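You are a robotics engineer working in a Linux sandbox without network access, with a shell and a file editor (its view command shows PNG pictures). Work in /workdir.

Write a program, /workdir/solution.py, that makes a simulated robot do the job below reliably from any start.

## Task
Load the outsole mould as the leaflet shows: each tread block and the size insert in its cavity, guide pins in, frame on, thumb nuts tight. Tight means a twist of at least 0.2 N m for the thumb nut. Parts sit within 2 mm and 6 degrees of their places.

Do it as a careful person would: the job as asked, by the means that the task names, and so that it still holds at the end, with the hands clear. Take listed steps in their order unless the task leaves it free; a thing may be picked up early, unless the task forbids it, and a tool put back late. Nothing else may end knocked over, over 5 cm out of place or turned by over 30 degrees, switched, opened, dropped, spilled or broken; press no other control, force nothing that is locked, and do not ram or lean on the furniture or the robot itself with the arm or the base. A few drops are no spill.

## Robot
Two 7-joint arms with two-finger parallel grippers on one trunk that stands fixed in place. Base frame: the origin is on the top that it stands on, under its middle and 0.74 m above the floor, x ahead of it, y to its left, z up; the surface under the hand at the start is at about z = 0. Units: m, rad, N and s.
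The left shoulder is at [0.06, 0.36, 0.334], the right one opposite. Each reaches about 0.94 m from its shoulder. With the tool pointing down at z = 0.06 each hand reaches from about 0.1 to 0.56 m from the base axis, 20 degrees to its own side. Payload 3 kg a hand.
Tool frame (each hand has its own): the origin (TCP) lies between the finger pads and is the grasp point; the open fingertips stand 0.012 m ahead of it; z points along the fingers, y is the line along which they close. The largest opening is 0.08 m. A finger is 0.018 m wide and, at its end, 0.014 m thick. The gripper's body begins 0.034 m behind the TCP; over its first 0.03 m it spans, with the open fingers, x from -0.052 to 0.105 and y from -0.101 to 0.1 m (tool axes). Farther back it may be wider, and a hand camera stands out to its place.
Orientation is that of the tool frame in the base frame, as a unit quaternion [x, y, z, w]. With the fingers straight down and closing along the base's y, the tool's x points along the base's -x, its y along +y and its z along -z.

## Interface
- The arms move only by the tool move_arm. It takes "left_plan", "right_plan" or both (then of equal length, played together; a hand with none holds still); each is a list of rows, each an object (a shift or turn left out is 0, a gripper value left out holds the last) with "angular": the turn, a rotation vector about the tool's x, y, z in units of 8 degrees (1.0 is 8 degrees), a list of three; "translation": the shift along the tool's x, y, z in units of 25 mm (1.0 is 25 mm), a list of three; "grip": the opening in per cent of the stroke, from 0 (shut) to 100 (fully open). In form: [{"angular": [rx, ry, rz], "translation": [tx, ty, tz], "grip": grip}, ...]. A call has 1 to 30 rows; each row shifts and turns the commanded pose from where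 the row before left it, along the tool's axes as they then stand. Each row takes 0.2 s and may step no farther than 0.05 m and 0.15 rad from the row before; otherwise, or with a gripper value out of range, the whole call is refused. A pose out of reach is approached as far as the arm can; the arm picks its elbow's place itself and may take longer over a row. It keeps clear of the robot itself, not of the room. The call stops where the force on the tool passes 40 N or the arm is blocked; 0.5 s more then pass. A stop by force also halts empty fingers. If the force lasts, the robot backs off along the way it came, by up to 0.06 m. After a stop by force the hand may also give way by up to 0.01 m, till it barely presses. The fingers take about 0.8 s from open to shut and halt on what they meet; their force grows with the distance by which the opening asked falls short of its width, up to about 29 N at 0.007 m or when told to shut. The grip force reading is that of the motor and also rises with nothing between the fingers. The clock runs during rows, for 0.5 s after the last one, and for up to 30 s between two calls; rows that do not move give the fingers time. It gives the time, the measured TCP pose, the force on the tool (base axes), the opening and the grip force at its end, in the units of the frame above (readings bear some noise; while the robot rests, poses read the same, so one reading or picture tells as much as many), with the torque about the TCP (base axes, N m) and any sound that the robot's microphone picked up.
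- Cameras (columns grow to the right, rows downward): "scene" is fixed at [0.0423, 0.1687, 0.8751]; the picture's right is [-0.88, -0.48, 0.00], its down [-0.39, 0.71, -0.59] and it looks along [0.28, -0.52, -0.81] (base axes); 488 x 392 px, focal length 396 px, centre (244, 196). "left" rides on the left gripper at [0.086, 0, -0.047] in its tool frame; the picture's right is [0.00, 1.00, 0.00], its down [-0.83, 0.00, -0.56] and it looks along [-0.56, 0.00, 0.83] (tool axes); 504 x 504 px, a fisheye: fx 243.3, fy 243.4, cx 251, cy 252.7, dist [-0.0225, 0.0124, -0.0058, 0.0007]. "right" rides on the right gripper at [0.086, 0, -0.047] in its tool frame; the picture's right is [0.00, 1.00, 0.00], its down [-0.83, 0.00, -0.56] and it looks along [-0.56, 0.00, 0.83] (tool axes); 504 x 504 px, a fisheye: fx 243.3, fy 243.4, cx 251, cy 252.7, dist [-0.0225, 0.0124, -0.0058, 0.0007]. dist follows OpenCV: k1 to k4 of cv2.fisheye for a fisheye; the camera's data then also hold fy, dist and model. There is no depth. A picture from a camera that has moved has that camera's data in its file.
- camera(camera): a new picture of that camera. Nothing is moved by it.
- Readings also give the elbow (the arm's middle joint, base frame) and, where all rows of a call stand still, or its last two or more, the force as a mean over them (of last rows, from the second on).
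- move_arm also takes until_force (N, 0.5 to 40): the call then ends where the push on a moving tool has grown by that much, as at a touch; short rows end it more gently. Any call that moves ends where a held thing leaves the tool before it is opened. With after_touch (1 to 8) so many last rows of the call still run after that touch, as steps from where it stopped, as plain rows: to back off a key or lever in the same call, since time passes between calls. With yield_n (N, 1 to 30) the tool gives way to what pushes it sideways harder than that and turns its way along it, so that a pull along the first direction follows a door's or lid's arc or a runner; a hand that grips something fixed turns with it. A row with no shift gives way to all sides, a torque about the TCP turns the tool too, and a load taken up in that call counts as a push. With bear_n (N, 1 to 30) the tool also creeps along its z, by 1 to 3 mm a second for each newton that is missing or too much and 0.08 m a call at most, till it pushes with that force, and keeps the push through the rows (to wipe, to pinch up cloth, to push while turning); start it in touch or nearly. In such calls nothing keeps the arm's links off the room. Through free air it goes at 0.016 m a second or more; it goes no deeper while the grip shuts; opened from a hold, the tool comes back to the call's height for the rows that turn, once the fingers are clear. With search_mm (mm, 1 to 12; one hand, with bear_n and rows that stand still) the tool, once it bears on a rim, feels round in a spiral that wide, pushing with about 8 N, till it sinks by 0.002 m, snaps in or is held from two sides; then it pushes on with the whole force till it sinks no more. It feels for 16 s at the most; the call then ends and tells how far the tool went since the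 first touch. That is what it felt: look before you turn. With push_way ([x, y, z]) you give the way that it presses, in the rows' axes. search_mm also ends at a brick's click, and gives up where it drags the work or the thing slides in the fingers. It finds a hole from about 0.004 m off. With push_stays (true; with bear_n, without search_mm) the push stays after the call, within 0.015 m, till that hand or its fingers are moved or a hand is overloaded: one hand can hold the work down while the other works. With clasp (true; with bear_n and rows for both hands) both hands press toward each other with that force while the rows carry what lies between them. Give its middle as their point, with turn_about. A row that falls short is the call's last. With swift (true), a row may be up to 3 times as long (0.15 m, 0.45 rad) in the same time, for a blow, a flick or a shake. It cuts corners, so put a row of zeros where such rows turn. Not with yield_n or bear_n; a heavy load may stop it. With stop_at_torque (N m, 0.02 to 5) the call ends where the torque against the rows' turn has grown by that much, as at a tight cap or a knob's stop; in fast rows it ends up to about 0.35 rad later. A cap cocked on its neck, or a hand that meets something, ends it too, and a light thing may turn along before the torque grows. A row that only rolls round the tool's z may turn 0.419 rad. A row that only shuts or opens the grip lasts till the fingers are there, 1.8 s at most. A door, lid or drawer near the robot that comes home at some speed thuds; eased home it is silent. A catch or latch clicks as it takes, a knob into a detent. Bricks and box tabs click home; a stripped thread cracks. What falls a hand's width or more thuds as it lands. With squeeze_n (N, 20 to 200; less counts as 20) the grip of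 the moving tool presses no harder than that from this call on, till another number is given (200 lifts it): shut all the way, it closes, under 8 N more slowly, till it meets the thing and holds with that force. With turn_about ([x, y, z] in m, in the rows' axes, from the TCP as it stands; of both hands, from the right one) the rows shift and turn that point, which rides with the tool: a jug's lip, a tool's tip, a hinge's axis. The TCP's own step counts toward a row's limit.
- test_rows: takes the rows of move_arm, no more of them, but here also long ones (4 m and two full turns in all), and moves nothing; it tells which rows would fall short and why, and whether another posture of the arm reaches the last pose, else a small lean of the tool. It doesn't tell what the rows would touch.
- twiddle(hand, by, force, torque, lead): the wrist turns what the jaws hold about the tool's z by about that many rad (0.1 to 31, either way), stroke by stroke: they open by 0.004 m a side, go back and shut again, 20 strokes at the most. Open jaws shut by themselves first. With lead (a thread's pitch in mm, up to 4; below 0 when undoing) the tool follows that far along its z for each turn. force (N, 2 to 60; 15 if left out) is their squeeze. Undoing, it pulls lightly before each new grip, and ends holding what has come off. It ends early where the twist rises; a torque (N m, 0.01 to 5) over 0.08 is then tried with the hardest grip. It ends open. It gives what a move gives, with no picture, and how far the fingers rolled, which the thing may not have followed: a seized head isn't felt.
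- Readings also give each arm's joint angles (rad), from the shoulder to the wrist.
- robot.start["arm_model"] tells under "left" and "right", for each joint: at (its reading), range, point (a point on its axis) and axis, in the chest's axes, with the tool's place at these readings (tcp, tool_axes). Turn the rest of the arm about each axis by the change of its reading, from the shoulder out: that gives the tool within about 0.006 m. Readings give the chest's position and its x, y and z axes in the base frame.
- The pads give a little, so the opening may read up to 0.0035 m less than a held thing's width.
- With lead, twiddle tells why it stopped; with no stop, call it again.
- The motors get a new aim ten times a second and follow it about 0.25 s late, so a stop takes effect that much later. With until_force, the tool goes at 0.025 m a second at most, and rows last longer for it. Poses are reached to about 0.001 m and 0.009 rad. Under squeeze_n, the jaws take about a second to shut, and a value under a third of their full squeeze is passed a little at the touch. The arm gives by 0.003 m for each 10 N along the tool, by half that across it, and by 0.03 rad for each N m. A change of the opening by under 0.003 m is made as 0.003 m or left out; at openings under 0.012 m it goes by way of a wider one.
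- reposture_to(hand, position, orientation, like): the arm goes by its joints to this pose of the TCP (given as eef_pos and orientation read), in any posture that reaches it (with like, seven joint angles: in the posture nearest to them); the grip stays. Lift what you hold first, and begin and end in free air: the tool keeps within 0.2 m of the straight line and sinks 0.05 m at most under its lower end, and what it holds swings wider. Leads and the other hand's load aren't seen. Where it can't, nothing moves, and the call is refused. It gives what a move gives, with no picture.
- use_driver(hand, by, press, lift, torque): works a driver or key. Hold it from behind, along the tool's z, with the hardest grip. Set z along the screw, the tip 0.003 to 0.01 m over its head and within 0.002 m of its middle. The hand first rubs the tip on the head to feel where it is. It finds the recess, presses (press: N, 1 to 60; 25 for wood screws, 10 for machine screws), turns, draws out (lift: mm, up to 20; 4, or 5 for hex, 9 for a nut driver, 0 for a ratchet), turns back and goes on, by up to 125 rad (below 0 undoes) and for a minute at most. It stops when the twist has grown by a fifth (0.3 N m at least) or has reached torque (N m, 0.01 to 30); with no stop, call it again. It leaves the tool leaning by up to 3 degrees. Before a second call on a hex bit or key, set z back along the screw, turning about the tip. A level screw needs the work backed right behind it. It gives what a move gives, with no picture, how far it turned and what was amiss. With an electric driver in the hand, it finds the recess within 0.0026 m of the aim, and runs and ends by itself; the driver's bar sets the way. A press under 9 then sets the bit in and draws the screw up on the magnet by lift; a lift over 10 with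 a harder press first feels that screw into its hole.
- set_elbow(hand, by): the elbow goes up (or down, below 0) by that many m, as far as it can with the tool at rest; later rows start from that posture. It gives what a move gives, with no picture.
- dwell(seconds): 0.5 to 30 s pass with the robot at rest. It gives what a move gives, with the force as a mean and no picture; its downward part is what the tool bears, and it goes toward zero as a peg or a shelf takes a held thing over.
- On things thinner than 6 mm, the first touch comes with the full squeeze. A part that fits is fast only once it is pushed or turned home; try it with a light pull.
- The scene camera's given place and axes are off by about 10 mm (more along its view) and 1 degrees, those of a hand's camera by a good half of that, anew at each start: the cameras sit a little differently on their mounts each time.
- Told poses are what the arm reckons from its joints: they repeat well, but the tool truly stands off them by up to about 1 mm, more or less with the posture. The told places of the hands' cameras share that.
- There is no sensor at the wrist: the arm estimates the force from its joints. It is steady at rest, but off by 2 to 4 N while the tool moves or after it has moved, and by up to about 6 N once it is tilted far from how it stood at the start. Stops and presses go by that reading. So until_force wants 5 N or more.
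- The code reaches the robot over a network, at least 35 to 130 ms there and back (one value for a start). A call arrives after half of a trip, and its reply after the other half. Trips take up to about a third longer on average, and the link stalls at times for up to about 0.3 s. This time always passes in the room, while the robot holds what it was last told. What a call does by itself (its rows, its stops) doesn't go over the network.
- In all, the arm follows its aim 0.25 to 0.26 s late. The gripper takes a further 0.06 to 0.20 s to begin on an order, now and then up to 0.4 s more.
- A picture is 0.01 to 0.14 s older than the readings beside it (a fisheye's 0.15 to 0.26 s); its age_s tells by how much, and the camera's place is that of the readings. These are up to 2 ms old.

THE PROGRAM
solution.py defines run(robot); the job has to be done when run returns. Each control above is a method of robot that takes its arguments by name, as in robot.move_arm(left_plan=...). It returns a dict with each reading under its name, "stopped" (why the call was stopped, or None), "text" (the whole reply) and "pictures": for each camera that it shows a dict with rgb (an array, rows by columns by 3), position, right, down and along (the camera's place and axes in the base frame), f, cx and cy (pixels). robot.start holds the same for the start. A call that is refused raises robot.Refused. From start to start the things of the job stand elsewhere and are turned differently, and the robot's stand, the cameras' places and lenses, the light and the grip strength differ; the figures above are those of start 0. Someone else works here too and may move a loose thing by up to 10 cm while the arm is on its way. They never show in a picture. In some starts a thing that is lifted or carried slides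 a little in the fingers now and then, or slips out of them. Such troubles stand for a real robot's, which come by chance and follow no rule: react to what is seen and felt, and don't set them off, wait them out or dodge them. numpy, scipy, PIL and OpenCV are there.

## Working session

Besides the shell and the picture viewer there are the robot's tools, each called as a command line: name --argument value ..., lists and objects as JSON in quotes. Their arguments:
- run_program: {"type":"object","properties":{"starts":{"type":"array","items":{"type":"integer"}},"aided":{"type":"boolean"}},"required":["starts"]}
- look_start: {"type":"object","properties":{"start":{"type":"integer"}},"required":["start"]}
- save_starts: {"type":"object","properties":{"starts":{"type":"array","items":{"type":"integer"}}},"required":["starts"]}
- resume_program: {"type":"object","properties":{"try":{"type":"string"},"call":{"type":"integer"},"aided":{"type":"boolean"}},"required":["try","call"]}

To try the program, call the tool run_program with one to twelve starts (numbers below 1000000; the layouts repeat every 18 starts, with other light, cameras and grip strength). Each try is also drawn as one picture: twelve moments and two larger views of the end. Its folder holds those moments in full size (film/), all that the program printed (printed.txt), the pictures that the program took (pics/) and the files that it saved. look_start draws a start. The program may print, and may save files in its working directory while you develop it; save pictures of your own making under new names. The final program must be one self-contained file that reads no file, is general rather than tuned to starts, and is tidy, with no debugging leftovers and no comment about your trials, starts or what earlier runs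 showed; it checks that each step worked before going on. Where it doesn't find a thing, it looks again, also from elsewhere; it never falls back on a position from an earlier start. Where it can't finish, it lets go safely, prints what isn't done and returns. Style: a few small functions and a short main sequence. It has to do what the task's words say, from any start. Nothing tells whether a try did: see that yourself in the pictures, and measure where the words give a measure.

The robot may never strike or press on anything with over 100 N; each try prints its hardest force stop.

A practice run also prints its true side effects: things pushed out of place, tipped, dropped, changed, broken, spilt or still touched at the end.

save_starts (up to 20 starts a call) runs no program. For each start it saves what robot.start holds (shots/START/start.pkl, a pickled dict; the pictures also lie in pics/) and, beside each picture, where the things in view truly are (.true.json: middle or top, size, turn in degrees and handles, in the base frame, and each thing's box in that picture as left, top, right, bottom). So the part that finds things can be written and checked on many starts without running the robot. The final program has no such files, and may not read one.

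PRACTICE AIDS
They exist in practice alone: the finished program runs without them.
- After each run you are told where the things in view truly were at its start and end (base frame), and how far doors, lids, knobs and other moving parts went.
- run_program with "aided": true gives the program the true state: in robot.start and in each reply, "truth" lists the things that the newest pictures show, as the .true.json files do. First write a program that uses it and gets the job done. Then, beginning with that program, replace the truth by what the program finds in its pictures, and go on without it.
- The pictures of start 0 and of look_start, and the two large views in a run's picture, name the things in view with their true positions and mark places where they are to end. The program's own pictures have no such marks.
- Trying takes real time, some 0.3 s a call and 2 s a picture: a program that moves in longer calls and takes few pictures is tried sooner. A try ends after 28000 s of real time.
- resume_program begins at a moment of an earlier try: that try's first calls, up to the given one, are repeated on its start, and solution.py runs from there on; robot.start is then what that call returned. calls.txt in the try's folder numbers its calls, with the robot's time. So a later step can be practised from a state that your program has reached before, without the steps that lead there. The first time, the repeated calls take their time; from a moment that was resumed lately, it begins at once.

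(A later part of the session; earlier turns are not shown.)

```bash
cd /workdir && cat src/c_vision.py src/d_arms.py
```

```text
# ---------------------------------------------------------------- pictures

class View:
    """One picture, the camera's pose and what stands between the camera and the scene."""

    def __init__(self, picture, mount=np.eye(4)):
        axes = np.column_stack([picture["right"], picture["down"], picture["along"]])
        self.told = pose(Rotation.from_matrix(axes).as_matrix(), picture["position"])
        self.pose = self.told @ mount
        self.screens = []
        self.rgb = picture["rgb"].astype(np.float32)
        self.light = (self.rgb / 255) ** GAMMA
        self.focal = np.array([picture["f"], picture.get("fy", picture["f"])])
        self.middle = np.array([picture["cx"], picture["cy"]])
        self.dist = picture.get("dist")
        tone = cv2.GaussianBlur(np.log(self.rgb + 12), (0, 0), 1.0)
        self.slope = np.stack(np.gradient(tone, axis=(1, 0)), -1)

    @property
    def eye(self):
        return self.pose[:3, 3]

    def project(self, points):
        c = (points - self.eye) @ self.pose[:3, :3]
        r = np.hypot(c[..., 0], c[..., 1]) + 1e-12
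        a = np.arctan2(r, c[..., 2])
        bent = np.tan(a.clip(0, 1.5)) if self.dist is None else a * np.polyval([*self.dist[::-1], 1], a.clip(0, 1.5) ** 2)
        return self.middle + self.focal * c[..., :2] * (bent / r)[..., None]

    def sample(self, image, pixels):
        pixels = pixels.astype(np.float32)
        return cv2.remap(image, pixels[..., 0], pixels[..., 1], cv2.INTER_CUBIC)

    def shows(self, points):
        """Which points lie in the picture with nothing known in front of them."""
        pixels = self.project(points)
        seen = ((pixels > 6) & (pixels < np.array(self.rgb.shape[1::-1]) - 7)).all(-1)
        if self.dist is not None:
            seen &= np.linalg.norm(pixels - self.middle, axis=-1) < 1.04 * self.focal[0]
        seen[seen] = ~crosses(self.screens, points[seen], self.eye)
        return seen

    def behind(self, pieces, point, radius):
        """The same view, knowing of those of the pieces that may hide something round a point."""
        view = copy.copy(self)
        sight = np.column_stack([np.linspace(point, self.eye, 20), np.linspace(radius, 0.01, 20)])
        view.screens = self.screens + list(itertools.compress(pieces, piece_gaps(pieces, sight) < 0))
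        return view

    def edges(self, solid, T):
        """The solid's visible edge points, their pixels, the edges' normals in the picture and their weights."""
        points, ways, weight = solid.edges(apply(inv(T), self.eye))
        seen = self.shows(apply(T, points))
        points, ways, weight = points[seen], ways[seen], weight[seen]
        pixels = self.project(apply(T, points))
        along = unit(self.project(apply(T, points + ways * 0.1 * MM)) - pixels)
        return points, pixels, along[:, ::-1] * [1, -1], weight

    def find_edges(self, pixels, normals, reach):
        """How far along each normal the plainest edge lies (px), and its contrast."""
        steps = np.arange(-reach - 1, reach + 1.01, 0.25)
        line = self.sample(self.light, pixels[:, None] + steps[:, None] * normals[:, None])
        change = np.linalg.norm(line[:, 4:] - line[:, :-4], axis=-1)
        contrast = (change / (np.linalg.norm(line[:, 4:] + line[:, :-4], axis=-1) / 2 + DARK))[:, 1:-1]
        before, at, after, steps = change[:, :-2], change[:, 1:-1], change[:, 2:], steps[3:-3]
        peak = (at >= before) & (at > after)
        best = np.arange(len(at)), (peak * np.sqrt(contrast) * np.exp(-0.5 * (steps / reach) ** 2)).argmax(1)
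        fine = 0.125 * (before - after)[best] / np.minimum((before - 2 * at + after)[best], -1e-9)
        return steps[best[1]] + fine.clip(-0.2, 0.2), (contrast * peak)[best]

    def meet(self, solid, T, lag, reach):
        """The solid's edge points, the picture's edges next to them, their normals, weights and sureness."""
        points, pixels, normals, weight = self.edges(solid, T)
        offset, contrast = self.find_edges(pixels + lag, normals, reach) if len(points) else np.zeros((2, 0))
        return points, pixels + lag + offset[:, None] * normals, normals, weight, (contrast / FAINT - 0.5).clip(0, 1)


def fit(solid, T, views, slack, reaches=(4, 2.5, 1.5), about=np.eye(4)):
    """Move a solid till its edges meet those in the views; slack (mm, degrees) is its freedom in the frame `about`.

    Several views may disagree by a pixel or so. Gives the pose and the share of the edges that were met."""
    slack = np.append(np.multiply(slack, np.repeat([MM, np.pi / 180], 3)), [0.4 * (len(views) > 1)] * 2 * len(views))
    free, x, share = np.flatnonzero(slack), np.zeros(len(slack)), 0.0

    def moved(x):
        return T @ about @ nudge(x[:6]) @ inv(about)

    def misses(x):
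        now = moved(x)
        return np.concatenate([dot(view.project(apply(now, points)) + lag - found, normals)
                               for view, lag, (points, found, normals, *_) in zip(views, x[6:].reshape(-1, 2), met)])

    for reach in reaches:
        met = [view.meet(solid, moved(x), lag, reach) for view, lag in zip(views, x[6:].reshape(-1, 2))]
        weights, sure = (np.concatenate([m[i] for m in met]) for i in (3, 4))
        if len(weights) < 12:
            return T, 0.0
        J = np.column_stack([(misses(x + 1e-6 * e) - misses(x)) / 1e-6 for e in np.eye(len(x))[free]])
        for _ in range(3):
            miss = misses(x)
            w = weights * sure / (1 + (miss / (0.25 * reach)) ** 2) ** 2
            H = J.T @ (J * w[:, None]) + np.diag(slack[free] ** -2.0)
            x[free] -= np.linalg.solve(H, J.T @ (w * miss) + x[free] / slack[free] ** 2)
        share = np.average(sure * np.exp(-0.5 * (misses(x) / 0.6) ** 2), weights=weights)
    return moved(x), share


def rectify(view, frame, half, cell_size):
    """The picture laid on the plane z = 0 of a frame (rows along y), which of it shows, and the plane's points."""
    xs, ys = (np.arange(-h, h + 1e-9, cell_size) for h in half)
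    grid = apply(frame, np.stack([*np.meshgrid(xs, ys), np.zeros((len(ys), len(xs)))], -1))
    return view.sample(view.rgb, view.project(grid)), view.shows(grid), grid


def patches(view, point, half):
    """The colours and middles of the part-sized patches round a point, on the level of that point."""
    size = 1.5 * MM
    flat, seen, grid = rectify(view, shift(*point), (half + 0.04, half + 0.04), size)
    red, green, blue = cv2.medianBlur(np.log(flat.clip(0) + 12), 5).transpose(2, 0, 1)
    darker = cv2.morphologyEx(red, cv2.MORPH_BLACKHAT, np.ones((35, 35)))
    warm, yellow = red - green, green - blue
    plain = (abs(warm) < 0.2) & (abs(yellow) < 0.25)
    masks = {"brass": (yellow > 0.42) & (abs(warm - 0.17) < 0.22), "orange": (yellow > 0.35) & (warm > 0.45),
             "black": plain & (darker > 0.85), "grey": plain & (darker > 0.22) & (darker < 0.9)}
    found = []
    for colour, mask in masks.items():
        mask = cv2.morphologyEx((mask & seen).astype(np.uint8), cv2.MORPH_CLOSE, np.ones((3, 3)))
        if colour == "brass":
            mask = binary_fill_holes(mask).astype(np.uint8)
        depth = cv2.GaussianBlur(cv2.distanceTransform(mask, cv2.DIST_L2, 5), (0, 0), 1.5) * size
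        peaks = (depth == cv2.dilate(depth, np.ones((15, 15)))) & (depth < 24 * MM)
        peaks &= depth > (5.5 if colour == "brass" else 8) * MM
        points, weights = grid[depth > 3 * MM], depth[depth > 3 * MM]
        for peak in grid[peaks]:
            for _ in range(3):
                near = np.linalg.norm(points - peak, axis=-1) < 0.024
                peak = np.average(points[near], 0, weights[near])
            if abs(peak - point).max() < half:
                found.append((colour, peak))
    return found


def trace(solid, T, views, shifts):
    """How well a solid's edges lie on those in the views after the best of the shifts, and its pose then."""
    scores, total = np.zeros(len(shifts)), 12.0
    for view in views:
        _, pixels, normals, weight = view.edges(solid, T)
        moved = (pixels + (view.project(T[:3, 3] + shifts) - view.project(T[:3, 3]))[:, None]).round().astype(int)
        slope = view.slope[moved[..., 1].clip(0, len(view.slope) - 1), moved[..., 0].clip(0, view.slope.shape[1] - 1)]
        across, along = (np.linalg.norm(dot(slope, n[:, None]), axis=-1) for n in (normals, normals[:, ::-1] * [1, -1]))
        scores += np.sqrt((across - along).clip(0)) @ weight
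        total += weight.sum()
    return scores.max() / total, shift(*shifts[scores.argmax()]) @ T


def settle(part, T, views, slack=(3, 3, 0.7, 0.5, 0.5, 6), **options):
    """Fit a part with its freedom given in level axes through its middle."""
    return fit(part.solid, T, views, slack, about=inv(T) @ shift(*apply(T, part.solid.centre)), **options)


def best_fits(guesses, views, slack):
    guesses = sorted(guesses, key=lambda guess: -guess[0])[:8]
    return sorted(((*settle(part, T, views, slack)[::-1], part) for _, T, part in guesses), key=lambda f: -f[0])


def recognise(parts, point, view):
    """The upright parts that best explain the patch at a point, best first: share of the edges met, pose, part."""
    shifts = np.array([(x, y, 0) for x in range(-6, 7, 2) for y in range(-6, 7, 2)]) * MM
    return best_fits([(*trace(part.solid, shift(*point - 10 * MM * Z) @ turn(Z, yaw), [view], shifts), part)
                      for part in parts for yaw in range(0, 360, 360 if part.round else 12)], [view], (3, 3, 0.7, 0.5, 0.5, 6))


def puzzle_out(parts, point, views):
    """Like recognise, for parts that lie anyhow with their middles near a point; needs views from several sides."""
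    shifts = np.array(list(itertools.product((-4, -2, 0, 2, 4), repeat=3))) * MM
    leans = [turn(Z, yaw) @ turn(Y, lean) for lean in range(0, 181, 18)
             for yaw in np.linspace(0, 360, int(20 * np.sin(np.radians(lean))) + 1, endpoint=False)]
    return best_fits([(*trace(part.solid, shift(*point) @ lean @ turn(Z, yaw) @ shift(*-part.solid.centre), views, shifts), part)
                      for part in parts for lean in leans for yaw in range(0, 360, 360 if part.round else 20)],
                     views, (3, 3, 3, 10, 10, 10))


def meeting_point(views, points):
    """Where the views' lines of sight through the points come nearest to each other."""
    across = [np.eye(3) - np.outer(way, way) for way in (unit(p - view.eye) for view, p in zip(views, points))]
    return np.linalg.solve(sum(across) + 0.002 * np.eye(3), sum(A @ p for A, p in zip(across, points)) + 0.002 * points[0])


# ---------------------------------------------------------------- arms

def beads(a, b, radius, count):
    return [np.append(p, radius) for p in np.linspace(a, b, count)]


HAND_BALLS = np.array(
    beads([-0.01, -0.091, -0.045], [-0.01, 0.091, -0.045], 0.011, 13)
    + beads([0.01, -0.091, -0.045], [0.01, 0.091, -0.045], 0.011, 13)
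    + beads([0, -0.08, -0.065], [0, 0.08, -0.065], 0.023, 7) + beads([0, -0.08, -0.092], [0, 0.08, -0.092], 0.023, 7)
    + [[-0.041, y, z, 0.013] for y in (-0.009, 0.009) for z in (-0.055, -0.078)]
    + [[0.092, 0, -0.06, 0.024], [0.055, 0, -0.085, 0.012], [0, 0, -0.125, 0.045], [0, 0, -0.16, 0.046]])


def finger_balls(gap):
    tips = [[x, s * (gap / 2 + y), z, 0.004] for s in (-1, 1) for x in (-0.005, 0.005) for y in (0.004, 0.01)
            for z in (0.008, 0)]
    return np.array(tips + [[0, s * (gap / 2 + 0.014), -0.02, 0.012] for s in (-1, 1)])


def hand_balls(T, gap):
    balls = np.vstack([finger_balls(gap), HAND_BALLS])
    return np.column_stack([apply(T, balls[:, :3]), balls[:, 3]])


def hand_screen(gap):
    """The hand's body and fingers as they block its camera's sight."""
    fingers = [layers(oblong(21, width, (0, s * (gap / MM / 2 + width / 2 - 0.5))), low, high) for s in (-1, 1)
               for width, low, high in ((17, -12, 13), (30, -40, -6))]
    return Solid(fingers + [layers(oblong(50, 210), -120, -31)], spacing=1000)


def solve_turn(axis, v, a, value, branch):
    """The turn of v about an axis that makes its product with a equal a value, and whether there is one."""
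    along = dot(v, axis) * dot(a, axis)
    cos, sin = dot(a, v) - along, dot(a, np.cross(axis, v))
    ratio = (value - along) / np.hypot(cos, sin)
    return np.arctan2(sin, cos) + branch * np.arccos(ratio.clip(-1, 1)), abs(ratio) <= 1


def angle_about(axis, v, w):
    return np.arctan2(dot(axis, np.cross(v, w)), dot(v, w) - dot(v, axis) * dot(w, axis))


class Chain:
    """An arm's kinematics and its bulk as balls."""

    def __init__(self, model, chest):
        self.at = np.array(model["at"])
        self.low, self.high = np.array(model["range"]).T
        self.point = apply(chest, np.array(model["point"]))
        self.axis = unit(np.array(model["axis"]) @ chest[:3, :3].T)
        self.tool = chest @ pose(Rotation.from_matrix(np.transpose(model["tool_axes"])).as_matrix(), model["tcp"])
        self.foot = self.point[0] * [1, 1, 0]
        self.side = np.sign(self.foot[1])
        links = self.link_balls()
        self.balls = np.vstack(links)
        self.link = np.concatenate([[i] * len(balls) for i, balls in enumerate(links)])

    def link_balls(self):
        foot, (shoulder, bend, elbow, wrist) = self.foot, self.point[[1, 2, 3, 5]]
        a2, a4, a6 = -self.side * self.axis[[1, 3, 5]]
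        upper, fore = unit(bend - shoulder), self.axis[4] * np.sign(self.axis[4] @ (wrist - elbow))
        neck, top = apply(self.tool, np.array([[0, 0, -0.207], [0, 0, -0.247]]))
        return [[[*foot + 0.03 * Z, 0.078], [*foot + 0.09 * Z, 0.066], [*foot + 0.03 * Z - 0.08 * X, 0.085]],
                beads(foot + 0.15 * Z, foot + 0.21 * Z, 0.058, 2)
                + beads(shoulder - 0.04 * a2 - 0.06 * Z, shoulder - 0.072 * a2, 0.058, 2),
                beads(shoulder + 0.072 * a2, shoulder + 0.04 * a2 + 0.06 * upper, 0.058, 2)
                + beads(shoulder, shoulder + 0.19 * upper, 0.058, 4),
                beads(shoulder + 0.25 * upper, elbow + 0.055 * a4, 0.058, 2),
                beads(elbow - 0.055 * a4, wrist - 0.31 * fore, 0.058, 2),
                beads(wrist - 0.26 * fore, wrist - 0.21 * fore, 0.056, 2) + [[*wrist + 0.07 * a6, 0.055]]
                + beads(wrist - 0.15 * fore + 0.05 * a6, wrist - 0.06 * fore + 0.08 * a6, 0.04, 3),
                beads(wrist, neck, 0.05, 3) + [[*top, 0.045]],
                np.column_stack([apply(self.tool, HAND_BALLS[:, :3]), HAND_BALLS[:, 3]])]

    def joint(self, i, by):
        R = spin(self.axis[i], by)
        return pose(R, self.point[i] - R @ self.point[i])

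    def frames(self, q):
        q = np.atleast_2d(q)
        T = [np.tile(np.eye(4), (len(q), 1, 1))]
        for i in range(7):
            T.append(T[-1] @ self.joint(i, q[:, i] - self.at[i]))
        return np.stack(T, 1)

    def forward(self, q):
        return self.frames(q)[:, 7] @ self.tool

    def centres(self, q):
        T = self.frames(q)[:, self.link]
        return rotated(T[..., :3, :3], self.balls[:, :3]) + T[..., :3, 3]

    def postures(self, T, count=110):
        """Joint angles that put the tool at T, one for each setting of the last joint and each branch."""
        last, wrist_branch, shoulder_branch = (g.ravel() for g in np.meshgrid(
            np.linspace(self.low[6], self.high[6], count), [-1, 1], [-1, 1]))
        a, (shoulder, elbow, wrist) = self.axis, self.point[[1, 3, 5]]
        d = np.zeros((7, len(last)))
        d[6] = last - self.at[6]
        G = T @ inv(self.tool) @ self.joint(6, -d[6])
        R, upper, fore = G[:, :3, :3], shoulder - elbow, wrist - elbow
        v = rotated(R.transpose(0, 2, 1), shoulder - R @ wrist - G[:, :3, 3])
        d[3], spans = solve_turn(a[3], fore, upper, (upper @ upper + fore @ fore - dot(v, v)) / 2, -1)
        w = spin(a[3], -d[3]) @ upper - fore
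        d[5], bends = solve_turn(a[5], v, a[4], w @ a[4], wrist_branch)
        d[4] = angle_about(a[4], rotated(spin(a[5], d[5]), v), w)
        R = R @ (spin(a[3], d[3]) @ spin(a[4], d[4]) @ spin(a[5], d[5])).transpose(0, 2, 1)
        d[1], _ = solve_turn(a[1], a[2], a[0], R @ a[2] @ a[0], shoulder_branch)
        d[0] = angle_about(a[0], spin(a[1], d[1]) @ a[2], R @ a[2])
        d[2] = angle_about(a[2], a[1], (spin(a[0], d[0]) @ spin(a[1], d[1])).transpose(0, 2, 1) @ R @ a[1])
        q = self.low + (d.T + self.at - self.low) % (2 * np.pi)
        return q[spans & bends & (self.spare(q) > 0.03) & (q[:, 3] > 0.6)]

    def spare(self, q):
        return np.minimum(q - self.low, self.high - q).min(-1)

    def strain(self, q):
        """How awkward postures are."""
        return 0.15 * (q[:, 2] ** 2 + q[:, 4] ** 2) + 0.03 / self.spare(q) + 0.1 / (q[:, 3] - 0.5)


def ball_gap(centres, radii, others, other_radii):
    squares = dot(centres, centres)[:, :, None] + dot(others, others)[:, None] - 2 * centres @ others.transpose(0, 2, 1)
    return (np.sqrt(abs(squares)) - radii[:, None] - other_radii).min((1, 2))


def box_gap(centres, radii, boxes):
    """The least distance of each set of balls from the boxes (pose, half sizes)."""
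    back, half = inv(np.array([T for T, _ in boxes])), np.array([h for _, h in boxes])
    x, y, z = (abs(centres @ back[:, i, :3].T + back[:, i, 3]) - half[:, i] for i in range(3))
    outside = np.sqrt(np.maximum(x, 0) ** 2 + np.maximum(y, 0) ** 2 + np.maximum(z, 0) ** 2)
    return (np.where(outside > 0, outside, np.maximum(np.maximum(x, y), z)) - radii[:, None]).min((1, 2))


def rows_between(start, end, step, least=1):
    """Rows that take the tool straight from one pose to another."""
    six = as_six(inv(start) @ end)
    roll = abs(six[:5]).max() < 1e-9
    six[:5] *= not roll
    count = int(np.ceil(max(np.linalg.norm(six[:3]) / step, np.linalg.norm(six[3:]) / (0.3 if roll else 0.14), least)))
    return [{"angular": (six[3:] / count / np.radians(8)).tolist(),
             "translation": (six[:3] / count @ spin(six[3:], i / count) / 0.025).tolist()} for i in range(count)]


class Arm:
    """One arm with its gripper and camera."""

    def __init__(self, cell, name):
        start = cell.robot.start
        self.cell, self.name = cell, name
        self.chain = Chain(start["arm_model"][name], pose(np.transpose(start["chest axes"]), start["chest position"]))
        self.aim = self.tool
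        self.mount = np.eye(4)
        self.lens = inv(self.chain.tool) @ View(start["pictures"][name]).told
        self.load, self.known = None, {}
        q = self.chain.postures(pose(p=self.chain.foot) @ turn(Z, self.chain.side * 35) @ shift(0.36, 0, 0.36) @ DOWN)
        self.rest = q[self.chain.strain(q).argmin()]

    def reading(self, key):
        return np.array(self.cell.readings[f"{self.name}_{key}"])

    @property
    def tool(self):
        return pose(Rotation.from_quat(self.reading("orientation")).as_matrix(), self.reading("eef_pos"))

    @property
    def joints(self):
        return self.reading("joint angles")

    @property
    def gap(self):
        return float(self.reading("finger_gap"))

    @property
    def other(self):
        return next(arm for arm in self.cell.arms if arm is not self)

    def look(self):
        picture = self.cell.robot.camera(camera=self.name)["pictures"][self.name]
        view = View(picture, self.mount)
        view.tool = view.told @ inv(self.lens)
        view.screens = hand_screen(self.gap).placed(view.tool)
        return view

    def move(self, *targets, step=0.04, rest=0, gap=None, **options):
        """Go straight through the poses; tells whether something stopped the tool."""
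        rows = [row for a, b in zip((self.aim, *targets), targets) for row in rows_between(a, b, step)] + [{}] * rest
        if gap is not None:
            rows[0]["grip"] = 100 * gap / STROKE
        self.aim = targets[-1]
        return any(self.cell.call("move_arm", **{f"{self.name}_plan": rows[i:i + 30]}, **options)["stopped"]
                   for i in range(0, len(rows), 30))

    def grip(self, gap):
        self.load = None
        self.cell.call("move_arm", **{f"{self.name}_plan": [{"grip": 100 * gap / STROKE}]})
        return self.gap

    def body_gap(self, q, beside):
        """How far postures keep from the robot's own body and from the other arm in the posture `beside`."""
        chain, twin = self.chain, self.other.chain
        centres, radii = chain.centres(q), chain.balls[:, 3]
        near, far, big = chain.link <= 2, chain.link >= 5, radii > 0.02
        own = ball_gap(centres[:, far], radii[far], centres[:, near], radii[near])
        both = ball_gap(centres[:, big], radii[big], twin.centres(beside)[:, big], radii[big])
        mast = box_gap(centres[:, ~near], radii[~near] + 0.015 * (chain.link[~near] < 7), MAST)
        return np.minimum(np.minimum(own, both - 0.005) - BODY_MARGIN, mast - MAST_MARGIN)

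    def room_gap(self, q, boxes):
        outer = self.chain.link >= 3
        return box_gap(self.chain.centres(q)[:, outer], self.chain.balls[outer, 3], boxes)

    def choices(self, T, beside):
        """The postures that put the tool at T clear of everything, and their costs."""
        key = T.round(6).tobytes() + beside.tobytes()
            q = self.chain.postures(T)
            gap = np.minimum(self.body_gap(q, beside), self.room_gap(q, self.cell.boxes()) - 0.003) if len(q) else np.zeros(0)
            self.known[key] = q[gap > 0], self.chain.strain(q[gap > 0]) + 0.004 / (gap[gap > 0] + 0.002)

    def postures_for(self, poses, beside=None):
        """The cost of the best way to reach the poses in turn and its joint angles at each of them."""
        paths, cost = [], 0
        for T, other in zip(poses, itertools.repeat(self.other.rest) if beside is None else beside):
            q, here = self.choices(T, other)
            if not len(q):
                return np.inf, None
            if paths:
                jump = abs(paths[-1][:, None] - q).max(-1)
                nearest = jump.argmin(1)
                here, q = np.where(jump.min(1) < 0.6, here[nearest] + jump.min(1), np.inf), q[nearest]
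            paths.append(q)
            cost = cost + here
            if not np.isfinite(cost).any():
                return np.inf, None
        best = np.argmin(cost + 0.03 * abs(paths[0] - self.joints).sum(1))
        return cost[best] / len(poses), np.array(paths)[:, best]

    def posture_for(self, poses):
        cost, path = self.postures_for(poses)
        return cost, None if path is None else path[0]

    def leeway(self, q, boxes):
        """For each posture the gaps to the robot, from the arm to the room, and from fingers and load to the room."""
        small, T = finger_balls(self.gap), self.chain.forward(q)
        if self.load is not None:
            small = np.vstack([small, np.pad(self.load, ((0, 0), (0, 1)))])
        centres = rotated(T[:, None, :3, :3], small[:, :3]) + T[:, None, :3, 3]
        return np.column_stack([self.body_gap(q, self.other.joints), self.room_gap(q, boxes),
                                box_gap(centres, small[:, 3], boxes)])

    def passable(self, a, b, boxes):
        q = np.linspace(a, b, int(abs(b - a).max() / 0.04) + 3)
        tcp = self.chain.forward(q)[:, :3, 3]
        stray = np.linalg.norm(tcp - np.linspace(tcp[0], tcp[-1], len(q)), axis=1).max()
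        if stray > 0.17 or tcp[:, 2].min() < min(tcp[0, 2], tcp[-1, 2]) - 0.035:
            return False
        gaps = self.leeway(q, boxes)
        share = np.linspace(0, 1, len(q))[:, None]
        run = 0.04 * abs(b - a).max()
        wanted = np.minimum(np.minimum(gaps[0] + run * share, gaps[-1] + run * (1 - share)) - 0.003, [0.0, 0.025, 0.012])
        return bool((gaps >= wanted).all())

    def route(self, goal, spread):
        """Postures to pass through on the way to a goal posture, or None."""
        start, boxes = self.joints, self.cell.boxes() + [CLUTTER]
        if spread < 0.5 and self.passable(start, goal, boxes):
            return [goal]
        rng, nodes = self.cell.rng, [self.rest]
        for share, rise in itertools.product((0, 0.3, 0.5, 0.7, 1), (0.07, 0.14, 0.24)):
            between = start + share * (goal - start)
            q = self.chain.postures(shift(z=rise) @ self.chain.forward(between)[0])
            nodes += list(q[np.argsort(abs(q - between).sum(1))[:1]])
        nodes = np.array(nodes)
        nodes = np.vstack([nodes, nodes[rng.integers(len(nodes), size=120)] + rng.normal(0, spread, (120, 7))])
        nodes = nodes[(self.chain.spare(nodes) > 0.06) & (self.leeway(nodes, boxes) > [0.01, 0.035, 0.025]).all(1)]
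        nodes = np.vstack([start, goal, nodes])
        length = np.linalg.norm((nodes[:, None] - nodes) * [1, 1, 0.8, 0.8, 0.5, 0.5, 0.3], axis=-1) + 0.6
        length[0, 1] = np.inf
        checked = set()
        while len(checked) < 400:
            before = dijkstra(length, indices=0, return_predecessors=True)[1]
            if before[1] < 0:
                break
            way = [1]
            while way[0]:
                way.insert(0, before[way[0]])
            for i, j in zip(way, way[1:]):
                if (i, j) not in checked and not self.passable(nodes[i], nodes[j], boxes):
                    length[i, j] = np.inf
                checked.add((i, j))
            if np.isfinite(length[way[:-1], way[1:]]).all():
                return list(nodes[way[1:]])
        return None

    def travel(self, goal):
        """Go by the joints to a posture, clear of everything known."""
        for spread in (0.3, 0.4, 0.6, 0.8):
            if abs(self.joints - goal).max() < 0.02:
                return
            way = self.route(goal, spread)
            if way and all(self.swing(q) for q in way):
                return
        raise Trouble(f"the {self.name} arm finds no way")

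    def swing(self, q):
        T = self.chain.forward(q)[0]
        try:
            reply = self.cell.call("reposture_to", hand=self.name, position=T[:3, 3].tolist(), like=q.tolist(),
                                   orientation=Rotation.from_matrix(T[:3, :3]).as_quat().tolist())
        except self.cell.robot.Refused:
            return False
        arrived = not reply["stopped"] and apart(self.tool, T)[0] < 0.004
        self.aim = T if arrived else self.tool
        return arrived
```

```bash
cd /workdir && cat src/e_cell.py src/f_search.py src/g_handling.py
```

```text
# ---------------------------------------------------------------- the workplace as the robot knows it

class Cell:
    """The robot, its latest readings and where things were last seen."""

    def __init__(self, robot):
        self.robot, self.readings = robot, dict(robot.start)
        self.rng = np.random.default_rng(0)
        self.arms = [Arm(self, name) for name in ("left", "right")]
        self.active = self.arms[1]
        self.feet = np.vstack([arm.chain.balls[arm.chain.link == 0] for arm in self.arms])
        self.mould = self.leaflet = None
        self.fillings = [cavity_part(name, colour, outline) for name, (_, colour, outline) in CAVITIES.items()]
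        self.pins = [guide_pin(f"{end} guide pin", hole) for end, hole in zip(("heel", "toe"), PIN_HOLES)]
        self.frame = Part("frame", "blue", FRAME, (0, 0, 20), PLATE, 0, FRAME_BULK)
        self.nuts = [thumb_nut(f"{side} thumb nut", stud) for side, stud in zip(("far", "near"), STUDS)]
        self.parts = self.fillings + self.pins + [self.frame] + self.nuts

    def call(self, control, **arguments):
        reply = getattr(self.robot, control)(**arguments)
        self.readings.update(reply)
        for arm in self.arms:
            arm.known.clear()
            if reply["stopped"] and (f"{arm.name}_plan" in arguments or arguments.get("hand") == arm.name):
                arm.aim = arm.tool
        for arm in self.arms:
            if arm.load is not None and arm.gap < 3 * MM:
                arm.load = None
                raise Slip(arm)
        return reply

    def boxes(self):
        """What the arms have to keep clear of."""
        if self.mould is None:
            return [(shift(z=-0.3), (2, 2, 0.5)), (shift(1.0, 0, 0), (0.42, 2, 0.27))]
        leaflet, half = (self.mould @ shift(y=0.352), 0.27) if self.leaflet is None else (self.leaflet, 0.214)
        board = leaflet @ shift(y=-0.099) @ turn(X, -28) @ shift(0, 0.065, 0.15), (half, 0.065, 0.155)
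        return [TABLE, board] + [(self.mould @ T, half) for T, half in NEIGHBOURS.boxes]

    def pieces(self, but=None):
        """The low things on the table as convex pieces, leaving out one part or solid."""
        things = [(MOULD, self.mould), (FITTINGS, self.mould)] + [(p.bulk, p.pose) for p in self.parts if p is not but]
        return [piece for solid, T in things if T is not None and solid is not but for piece in solid.placed(T)]

    def clearance(self, T, gap, part):
        """How far a hand at T with that gap between its fingers keeps from everything but the part."""
        balls = hand_balls(T, gap)
        centres, radii = balls[None, :, :3], balls[:, 3]
        room = min(box_gap(centres, radii, self.boxes() + MAST)[0] - 2 * MM,
                   ball_gap(centres, radii, self.feet[None, :, :3], self.feet[:, 3])[0] - BODY_MARGIN + 2 * MM)
        return min(room, piece_gaps(self.pieces(part), balls).min()) if room > 0 else room

    def kin(self, colour):
        return [part for part in self.parts if part.colour == colour and not part.done]

    def use(self, arm):
        """Make room for an arm by sending the other to its rest."""
        if abs(arm.other.joints - arm.other.rest).max() > 0.3:
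            arm.other.travel(arm.other.rest)
        self.active = arm

    def peek(self, point, distance, arms=None, yaws=range(0, 360, 30), tilts=(19, 0, 35), aslant=19):
        """Take a picture of a point from the handiest pose at that distance."""
        options = []
        for arm, yaw, tilt in itertools.product(arms or self.arms, yaws, tilts):
            T = turn(Z, yaw) @ turn(Y, tilt) @ DOWN
            sight = apply(turn(Y, -aslant), Z)
            T[:3, 3] = point - T[:3, :3] @ (arm.lens[:3, 3] + distance * sight)
            cost, q = arm.posture_for([T])
            if np.isfinite(cost) and arm.leeway(q, self.boxes())[0, 2] > 0.02:
                cost += 0.1 * abs(q - arm.joints).sum() + 0.01 * abs(tilt - tilts[0]) + (arm is not self.active)
                options.append((cost, arm, q))
        if not options:
            return None
        _, arm, q = min(options, key=lambda option: option[0])
        self.use(arm)
        arm.travel(q)
        return arm.look()


def spot_pattern(view, feature, drawing, yaws):
    """The pose on the mould's top level at which a drawing (outlines and their values) best fits a picture's feature."""
    size = 3 * MM
    flat, seen, grid = rectify(view, shift(view.eye[0], view.eye[1], PLATE_TOP), (0.5, 0.5), size)
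    tone = np.log(flat.clip(0) + 12) @ np.float32(feature)
    tone = cv2.GaussianBlur(np.where(seen, tone - np.median(tone[seen]), 0), (0, 0), 1)
    places = []
    for yaw in yaws:
        pattern = np.zeros((121, 121), np.float32)
        for outline, value in drawing:
            corners = outline @ turn(Z, yaw)[:2, :2].T * MM / size + 60
            cv2.fillPoly(pattern, [np.round(corners * 16).astype(np.int32)], value, shift=4)
        plate = abs(pattern)
        match, mean, square = (cv2.matchTemplate(t, k / plate.sum(), cv2.TM_CCORR) for t, k in (
            (tone, pattern - plate * pattern.sum() / plate.sum()), (tone, plate), (tone ** 2, plate)))
        match /= np.sqrt((square - mean ** 2).clip(0) + 0.02)
        row, column = np.unravel_index(match.argmax(), match.shape)
        places.append((match.max(), shift(*grid[row + 60, column + 60, :2]) @ turn(Z, yaw)))
    return max(places, key=lambda place: place[0])[1]


def spot_mould(view, yaws):
    """The mould's pose in one picture, by the pattern of its dark cavities, and how well it fits."""
    T = spot_pattern(view, (1 / 3,) * 3, [(PLATE, 1)] + [(c[2], -1) for c in CAVITIES.values()], yaws)
    sight = (view.eye - T[:3, 3]) / view.eye[2]
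    fits = [fit(MOULD, shift(*sight * rise) @ T, [view], (8, 8, 8, 1, 1, 2), (5, 4, 3, 2, 1.5))
            for rise in np.array([0, -5, 5, -10, 10, -15, 15]) * MM]
    return max(fits, key=lambda f: f[1])


def spot_frame(view):
    """The frame's pose in one picture, by its blue rails, and how well it fits."""
    T = spot_pattern(view, (-1, 0, 1), [(oblong(330, 160), -1), (PLATE, 1), (OPENING, -1)], range(0, 360, 3))
    return fit(FRAME, shift(z=12 * MM) @ T, [view], (5, 5, 1, 0.3, 0.3, 2), (5, 4, 3, 2, 1.5))


def level(T, z=0.0):
    return shift(T[0, 3], T[1, 3], z) @ turn(Z, heading(T))


def find_mould(cell):
    for arm in cell.arms:
        arm.move(shift(-0.06, 0, max(0.36 - arm.aim[2, 3], 0)) @ arm.aim)
    for y in (-0.2, 0.2, -0.45, 0.0, 0.45):
        view = cell.peek(np.array([0.28, y, 0]), 0.4)
        T, share = spot_mould(view, range(0, 360, 4)) if view else (None, 0)
        if share > 0.5:
            cell.mould = level(T)
            return
    raise Trouble("the mould is not to be seen")


def calibrate(cell, arm):
    """Work out how the arm's camera truly sits, from pictures of the mould taken from several sides."""
    corners = raised(oblong(0.2, 0.1), PLATE_TOP)
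    seen, x = [], np.zeros(9)

    def mould(x):
        return cell.mould @ nudge([x[6], x[7], 0, 0, 0, x[8]])

    def misses(x):
        return np.concatenate([(apply(told @ nudge(x[:6]), local) - apply(mould(x), corners)).ravel()
                               for told, local in seen] + [0.03 * x])

    for yaw, distance, along in ((0, 0.24, -0.08), (90, 0.19, 0.12), (180, 0.19, -0.08), (-90, 0.19, 0.12)):
        points = (apply(cell.mould, np.array([-u * arm.chain.side, 0, PLATE_TOP])) for u in (along, 0.0, 0.1))
        view = next(filter(None, (cell.peek(p, distance, [arm], (yaw, yaw - 30, yaw + 30)) for p in points)), None)
        T, share = spot_mould(view, heading(cell.mould) + np.array([-2, 0, 2])) if view else (None, 0)
        print('   view', yaw, round(share, 2))  #DBG
        if share > 0.5:
            seen.append((view.told, apply(inv(view.pose) @ T, corners)))
            x = least_squares(misses, x, x_scale=0.01).x
            arm.mount = nudge(x[:6])
    if len(seen) < 2:
        raise Trouble(f"the {arm.name} camera does not see the mould")
    print(arm.name, len(seen), 'mount', (x * 1000).round(1), 'rms', (misses(x).std() * 1000).round(2))  #DBG
    cell.mould = mould(x)
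    print('mould', cell.mould[:2, 3] * 1000, heading(cell.mould))  #DBG


# ---------------------------------------------------------------- finding the parts

def sightings(cell, views):
    """Patches that may be loose parts, each as the nearest view shows it: colour, point, view."""
    found, kept = [], []
    for view in views:
        found += [(*patch, view) for patch in patches(view, np.append(view.eye[:2], 10 * MM), 0.85 * view.eye[2])]
    fixed = LEAFLET.placed(cell.leaflet) + NEIGHBOURS.placed(cell.mould) + FITTINGS.placed(cell.mould)[2:4]
    for colour, point, view in sorted(found, key=lambda f: np.linalg.norm(f[1] - f[2].eye)):
        u, v, _ = apply(inv(cell.mould), point)
        hiding = fixed + (MOULD.placed(cell.mould) if colour in ("grey", "black") else [])
        if (abs(u) < 0.5 and -0.28 < v and box_gap(point[None, None], np.zeros(1), MAST)[0] > 0
                and (np.linalg.norm(cell.feet[:, :3] - point, axis=1) > cell.feet[:, 3] + 0.01).all()
                and not crosses(hiding, point[None], view.eye)[0]
                and all(colour != other[0] or np.linalg.norm(point - other[1]) > 0.015 for other in kept)):
            kept.append((colour, point, view))
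    return kept


def explained(cell, colour, point, view):
    """Whether the line of sight through a point meets a known part of that colour."""
    return any(np.linalg.norm(np.cross(unit(point - view.eye), part.middle - point)) < 0.016
               for part in cell.parts if part.colour == colour and part.pose is not None)


def assign(cell, part, T):
    """Note a part's pose; what was thought to lie there is somewhere else."""
    lowest = part.solid.lowest(T)
    part.pose = shift(z=-lowest) @ T if lowest < 2.5 * MM else T
    for other in cell.kin(part.colour):
        if other is not part and other.pose is not None and np.linalg.norm(other.middle - part.middle) < 0.014:
            other.pose = None


def notice(cell, views):
    """Note the blocks that stand plainly in the views; gives the other patches, likeliest first."""
    tried = []
    for colour, point, view in sightings(cell, views):
        if cell.kin(colour) and not explained(cell, colour, point, view):
            tried.append((*recognise(cell.kin(colour), point, view)[0], (colour, point, view)))
    noted, puzzles = set(), []
    for share, T, part, sighting in sorted(tried, key=lambda t: -t[0]):
        if share > 0.7 and not part.round and part not in noted:
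            assign(cell, part, T)
            noted.add(part)
            print(f'   noticed {part.name} {share:.2f}', (apply(inv(cell.mould), part.middle) * 1000).round())  #DBG
        else:
            puzzles.append(sighting)
    return puzzles


def examine(cell, colour, point, view):
    """Look closely at a patch from several sides and note the part that it is."""
    if crosses(MOULD.placed(cell.mould), point[None], view.eye)[0]:
        point = point + (view.eye - point) * 0.018 / (view.eye[2] - point[2])
    views, points = [], []
    for _ in range(3):
        yaws = [yaw for yaw in range(0, 360, 20) if all(abs((yaw - heading(v.tool) + 360) % 360 - 180) < 105 for v in views)]
        view = cell.peek(point, 0.16, None, yaws, (0, 12), 36)
        near = view and sorted((p for c, p in patches(view, point, 0.03) if c == colour), key=lambda p: np.linalg.norm(p - point))
        if not near:
            break
        views.append(view)
        points.append(near[0])
        point = meeting_point(views, points)
    if len(views) < 2:
        return
    views = [view.behind(cell.pieces(), point, 0.03) for view in views]
    share, T, part = puzzle_out([part for part in cell.kin(colour) if part.pose is None][:5], point, views)[0]
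    print(f'   examined {part.name} {share:.2f} slant {slant(T):.0f}', (apply(inv(cell.mould) @ T, part.solid.centre) * 1000).round(1), len(views))  #DBG
    if share > 0.5:
        assign(cell, part, T)


def clear_up(cell, puzzles, wanted):
    for colour, point, view in puzzles:
        if any(part.colour == colour and part.pose is None for part in wanted) and not explained(cell, colour, point, view):
            examine(cell, colour, point, view)


def survey(cell):
    """Find everything on the table."""
    views = [view for view in (cell.peek(apply(cell.mould, np.array([u, v, 0])), 0.28) for u, v in LOOKOUTS) if view]
    cell.leaflet = max((fit(LEAFLET, cell.mould @ shift(u, 0.352), views, (8, 8, 0, 0, 0, 2), (6, 4, 2.5, 1.5))
                        for u in np.arange(-0.1, 0.101, 0.01)), key=lambda f: f[1])[0]
    T, share = max((spot_frame(view) for view in views[2:4]), key=lambda f: f[1])
    print('frame', round(share, 2), as_six(inv(cell.mould) @ T) * 1000, 'leaflet', as_six(inv(cell.mould) @ cell.leaflet) * 1000)  #DBG
    cell.frame.pose = T
    for pin, stand in zip(cell.pins, PIN_STANDS):
        pin.pose = cell.mould @ shift(*np.multiply(stand, MM))
    return views


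# ---------------------------------------------------------------- planning how to hold and move a part

LIFT, SPREAD = 0.025, 0.01
TILTS = (0, 15, -12, 30, -22, 48)


class Hold(NamedTuple):
    """A way to grip a part: the tool's pose in the part's frame, the width gripped and how poor a way it is."""
    tool: np.ndarray
    width: float
    cost: float


def hand_pose(point, yaw, tilt):
    """The tool at a point, fingers down but for a tilt about the closing line (camera up when above 0)."""
    return shift(*point) @ turn(Z, yaw) @ DOWN @ turn(Y, tilt)


def upright(T):
    return slant(T) < 16


def hold_on(part, yaw, tilt, lean=0, aside=0):
    """A grip from the top; the fingers may lean along their closing line (degrees) or stand aside (mm)."""
    section = part.handle @ turn(Z, yaw)[:2, :2]
    middle, (length, width) = (section.min(0) + section.max(0)) / 2, np.ptp(section, axis=0)
    T = turn(Z, yaw) @ shift(*middle + [aside * MM, 0]) @ turn(X, lean) @ hand_pose((0, 0, 0), 0, tilt) @ shift(z=-7 * MM)
    dip = 5 * MM * np.cos(np.radians(tilt)) + 9 * MM * np.sin(np.radians(abs(tilt))) + 0.012 * np.sin(np.radians(abs(lean)))
    cost = 0.3 * (width > length + MM) + 0.6 * (yaw % 90 > 0) + abs(tilt) / 25 + abs(lean) / 10 + abs(aside) / 6
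    return Hold(shift(z=part.floor + dip) @ T, width, cost)


def holds(part, rough=False):
    """The ways to grip a part from its top, best first; rough ones only serve to move it elsewhere."""
    yaws = range(0, 360, 360 if part.round else 15 if rough else 90)
    skews = itertools.product((0, 15, -15), (0, 7, -7)) if rough and not part.round else [(0, 0)]
    return sorted((hold_on(part, yaw, tilt, *skew) for skew, yaw, tilt in itertools.product(skews, yaws, TILTS)),
                  key=lambda hold: hold.cost)


def alike(part, T):
    """The poses that are as good as T."""
    return [T @ turn(Z, yaw) for yaw in range(0, 360, 20 if part.round and upright(T) else 360)]


class Reach(NamedTuple):
    """A way to a part: its cost, the part's pose, and the tool's pose and the posture where the approach begins."""
    cost: float = np.inf
    at: np.ndarray = None
    hover: np.ndarray = None
    posture: np.ndarray = None
    sweep: float = 0


def cheapest(*ways):
    return min(ways, key=lambda way: way[0])


def reach(cell, arm, part, hold, poses):
    """The best way for an arm to hold a part at one of the poses."""
    best = Reach()
    for at in poses:
        T = at @ hold.tool
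        room = cell.clearance(T, hold.width + SPREAD, part)
        if room < 0.5 * MM or not np.isfinite(arm.posture_for([T])[0]):
            continue
        near = shift(z=LIFT) @ T
        outward = unit(min((T[:3, 3] * [1, 1, 0] - foot for foot in (0, arm.chain.foot, arm.other.chain.foot)), key=np.linalg.norm))
        for extra, hover in ((0, near @ shift(z=-0.05)), (0.3, shift(*0.045 * outward + 0.02 * Z) @ near)):
            cost, q = arm.posture_for([hover, near, T])
            best = cheapest(best, Reach(cost + extra + 0.6 * MM / room, at, hover, q))
            if cost < 1:
                break
    return best


def turning(cell, arm, part, hold):
    """The best way for an arm to hold a nut on its stud with room to turn it to and fro."""
    poses = [cell.mould @ part.place @ turn(Z, -yaw) for yaw in range(0, 720, 15)]
    free = 2 * [cell.clearance(at @ hold.tool, hold.width + SPREAD, part) > 0.5 * MM
                and np.isfinite(arm.posture_for([at @ hold.tool])[0]) for at in poses[:24]]
    best = Reach()
    for steps in (14, 10, 7, 5, 4):
        for first in range(0, 24, 1 + steps // 6):
            if all(free[first:first + steps + 1]) and 4 / steps < best.cost:
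                near = shift(z=LIFT) @ poses[first] @ hold.tool
                stroke = [at @ hold.tool for at in poses[first:first + steps:2] + [poses[first + steps]]]
                cost, q = arm.posture_for([near @ shift(z=-0.05), near] + stroke)
                best = cheapest(best, Reach(cost + 4 / steps, poses[first], near @ shift(z=-0.05), q, 15 * steps))
    return best


def finishes(cell, part):
    """The arms and holds that can set a part in its place, cheapest first: cost, arm, hold, reach."""
    ways = []
    for hold, arm in itertools.product(holds(part), cell.arms):
        if hold.cost < min([way[0] for way in ways], default=np.inf) + (0 if part in cell.nuts else 1):
            goal = cell.mould @ part.place
            end = turning(cell, arm, part, hold) if part in cell.nuts else reach(cell, arm, part, hold, alike(part, goal))
            ways.append((hold.cost + end.cost, arm, hold, end))
    return sorted((way for way in ways if np.isfinite(way[0])), key=lambda way: way[0])


def direct_plan(cell, part, start, ways, limit):
    """The best plan under a cost limit that takes a part from a pose to its place: cost, arm, hold, both reaches."""
    best = (limit,)
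    for cost, arm, hold, end in ways:
        if cost + 0.4 < best[0]:
            begin = reach(cell, arm, part, hold, alike(part, start))
            best = cheapest(best, (cost + begin.cost + 0.2 * (arm is not cell.active), arm, hold, begin, end))
    return best[1:]


def pickups(cell, part):
    """The arms and holds that can lift a part from where it lies, cheapest first: cost, arm, hold, reach."""
    ways = []
    for hold, arm in itertools.product(holds(part, True) if upright(part.pose) else odd_holds(part), cell.arms):
        if hold.cost < min([way[0] for way in ways], default=np.inf) + 0.6:
            begin = reach(cell, arm, part, hold, alike(part, part.pose))
            ways.append((hold.cost + begin.cost, arm, hold, begin))
    return sorted((way for way in ways if np.isfinite(way[0])), key=lambda way: way[0])


def odd_holds(part):
    """The ways to grip a part that is not upright; the cheap ones let it be turned far toward upright."""
    axis, found = part.pose[:3, 2], []
    points, grip = apply(part.pose, part.solid.points), apply(part.pose, part.core)
    for yaw, tilt in itertools.product(range(0, 360, 30), (-25, -15, 0, 15, 30, 45)):
        T = hand_pose(grip, np.degrees(np.arctan2(axis[1], axis[0])) + yaw, tilt) @ shift(z=-3 * MM)
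        depth = points[:, 2].min() + 1.5 * MM - (hand_balls(T, 0) @ [0, 0, 1, -1])[:16].min()
        T = shift(z=max(depth, 0)) @ T
        x, y, z = apply(inv(T), points).T
        y = y[(abs(x) < 9 * MM) & (z < 12 * MM)]
        if len(y):
            hold = Hold(inv(part.pose) @ T @ shift(y=(y.min() + y.max()) / 2), np.ptp(y), 0)
            gain = (slant(part.pose) - slant(set_down(part, hold))) / min(slant(part.pose), 80)
            skew = abs(np.sin(np.radians(2 * yaw))) * np.hypot(*axis[:2])
            found.append(hold._replace(cost=3 * (1 - gain) + skew + abs(tilt) / 200))
    return sorted(found, key=lambda hold: hold.cost)


def set_down(part, hold):
    """The most upright pose in which a held part can be set on the table at the origin."""
    poses = [hand_pose((0, 0, 0), 0, tilt) @ inv(hold.tool) for tilt in range(-25, 56)]
    T = min(poses, key=slant)
    hand = (hand_balls(T @ hold.tool, hold.width) @ [0, 0, 1, -1]).min()
    return shift(*-apply(T, part.solid.centre) * [1, 1, 0] - min(part.solid.lowest(T), hand - 3.5 * MM) * Z) @ T


def free_spots(cell, part):
    """Places on the table with room round them, those on the part's way to the mould first."""
    spots = apply(cell.mould, np.array([(u, v, 0.01) for u in np.arange(-0.36, 0.37, 0.03) for v in np.arange(-0.15, 0.2, 0.03)]))
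    pieces = cell.pieces(part) + NEIGHBOURS.placed(cell.mould) + (FRAME.placed(cell.frame.pose) if cell.frame.pose is not None else [])
    room = np.array([piece_gaps(pieces, np.append(spot, 0)[None]).min() for spot in spots])
    goal = apply(cell.mould, part.place[:3, 3])
    way = np.linalg.norm(spots - part.middle, axis=1) + np.linalg.norm(spots - goal, axis=1) - 4 * room.clip(0, 0.08)
    return [spots[i] * [1, 1, 0] for i in np.argsort(way) if room[i] > 0.045]


def relay_plan(cell, part, ways):
    """A plan that moves a part to a free spot from which it can go on: arm, hold, both reaches."""
    spots = free_spots(cell, part)
    for slack in (1.2, 2.5):
        for _, arm, hold, begin in pickups(cell, part)[:4]:
            lying = set_down(part, hold)
            for spot, yaw in itertools.product(spots[:40], range(0, 360, 45)):
                end = reach(cell, arm, part, hold, [shift(*spot) @ turn(Z, yaw) @ lying])
                if end.cost < slack + 0.5 and (not ways or not upright(part.pose)
                                               or direct_plan(cell, part, end.at, ways, ways[0][0] + slack + 0.2)):
                    return arm, hold, begin, end
    return ()
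```

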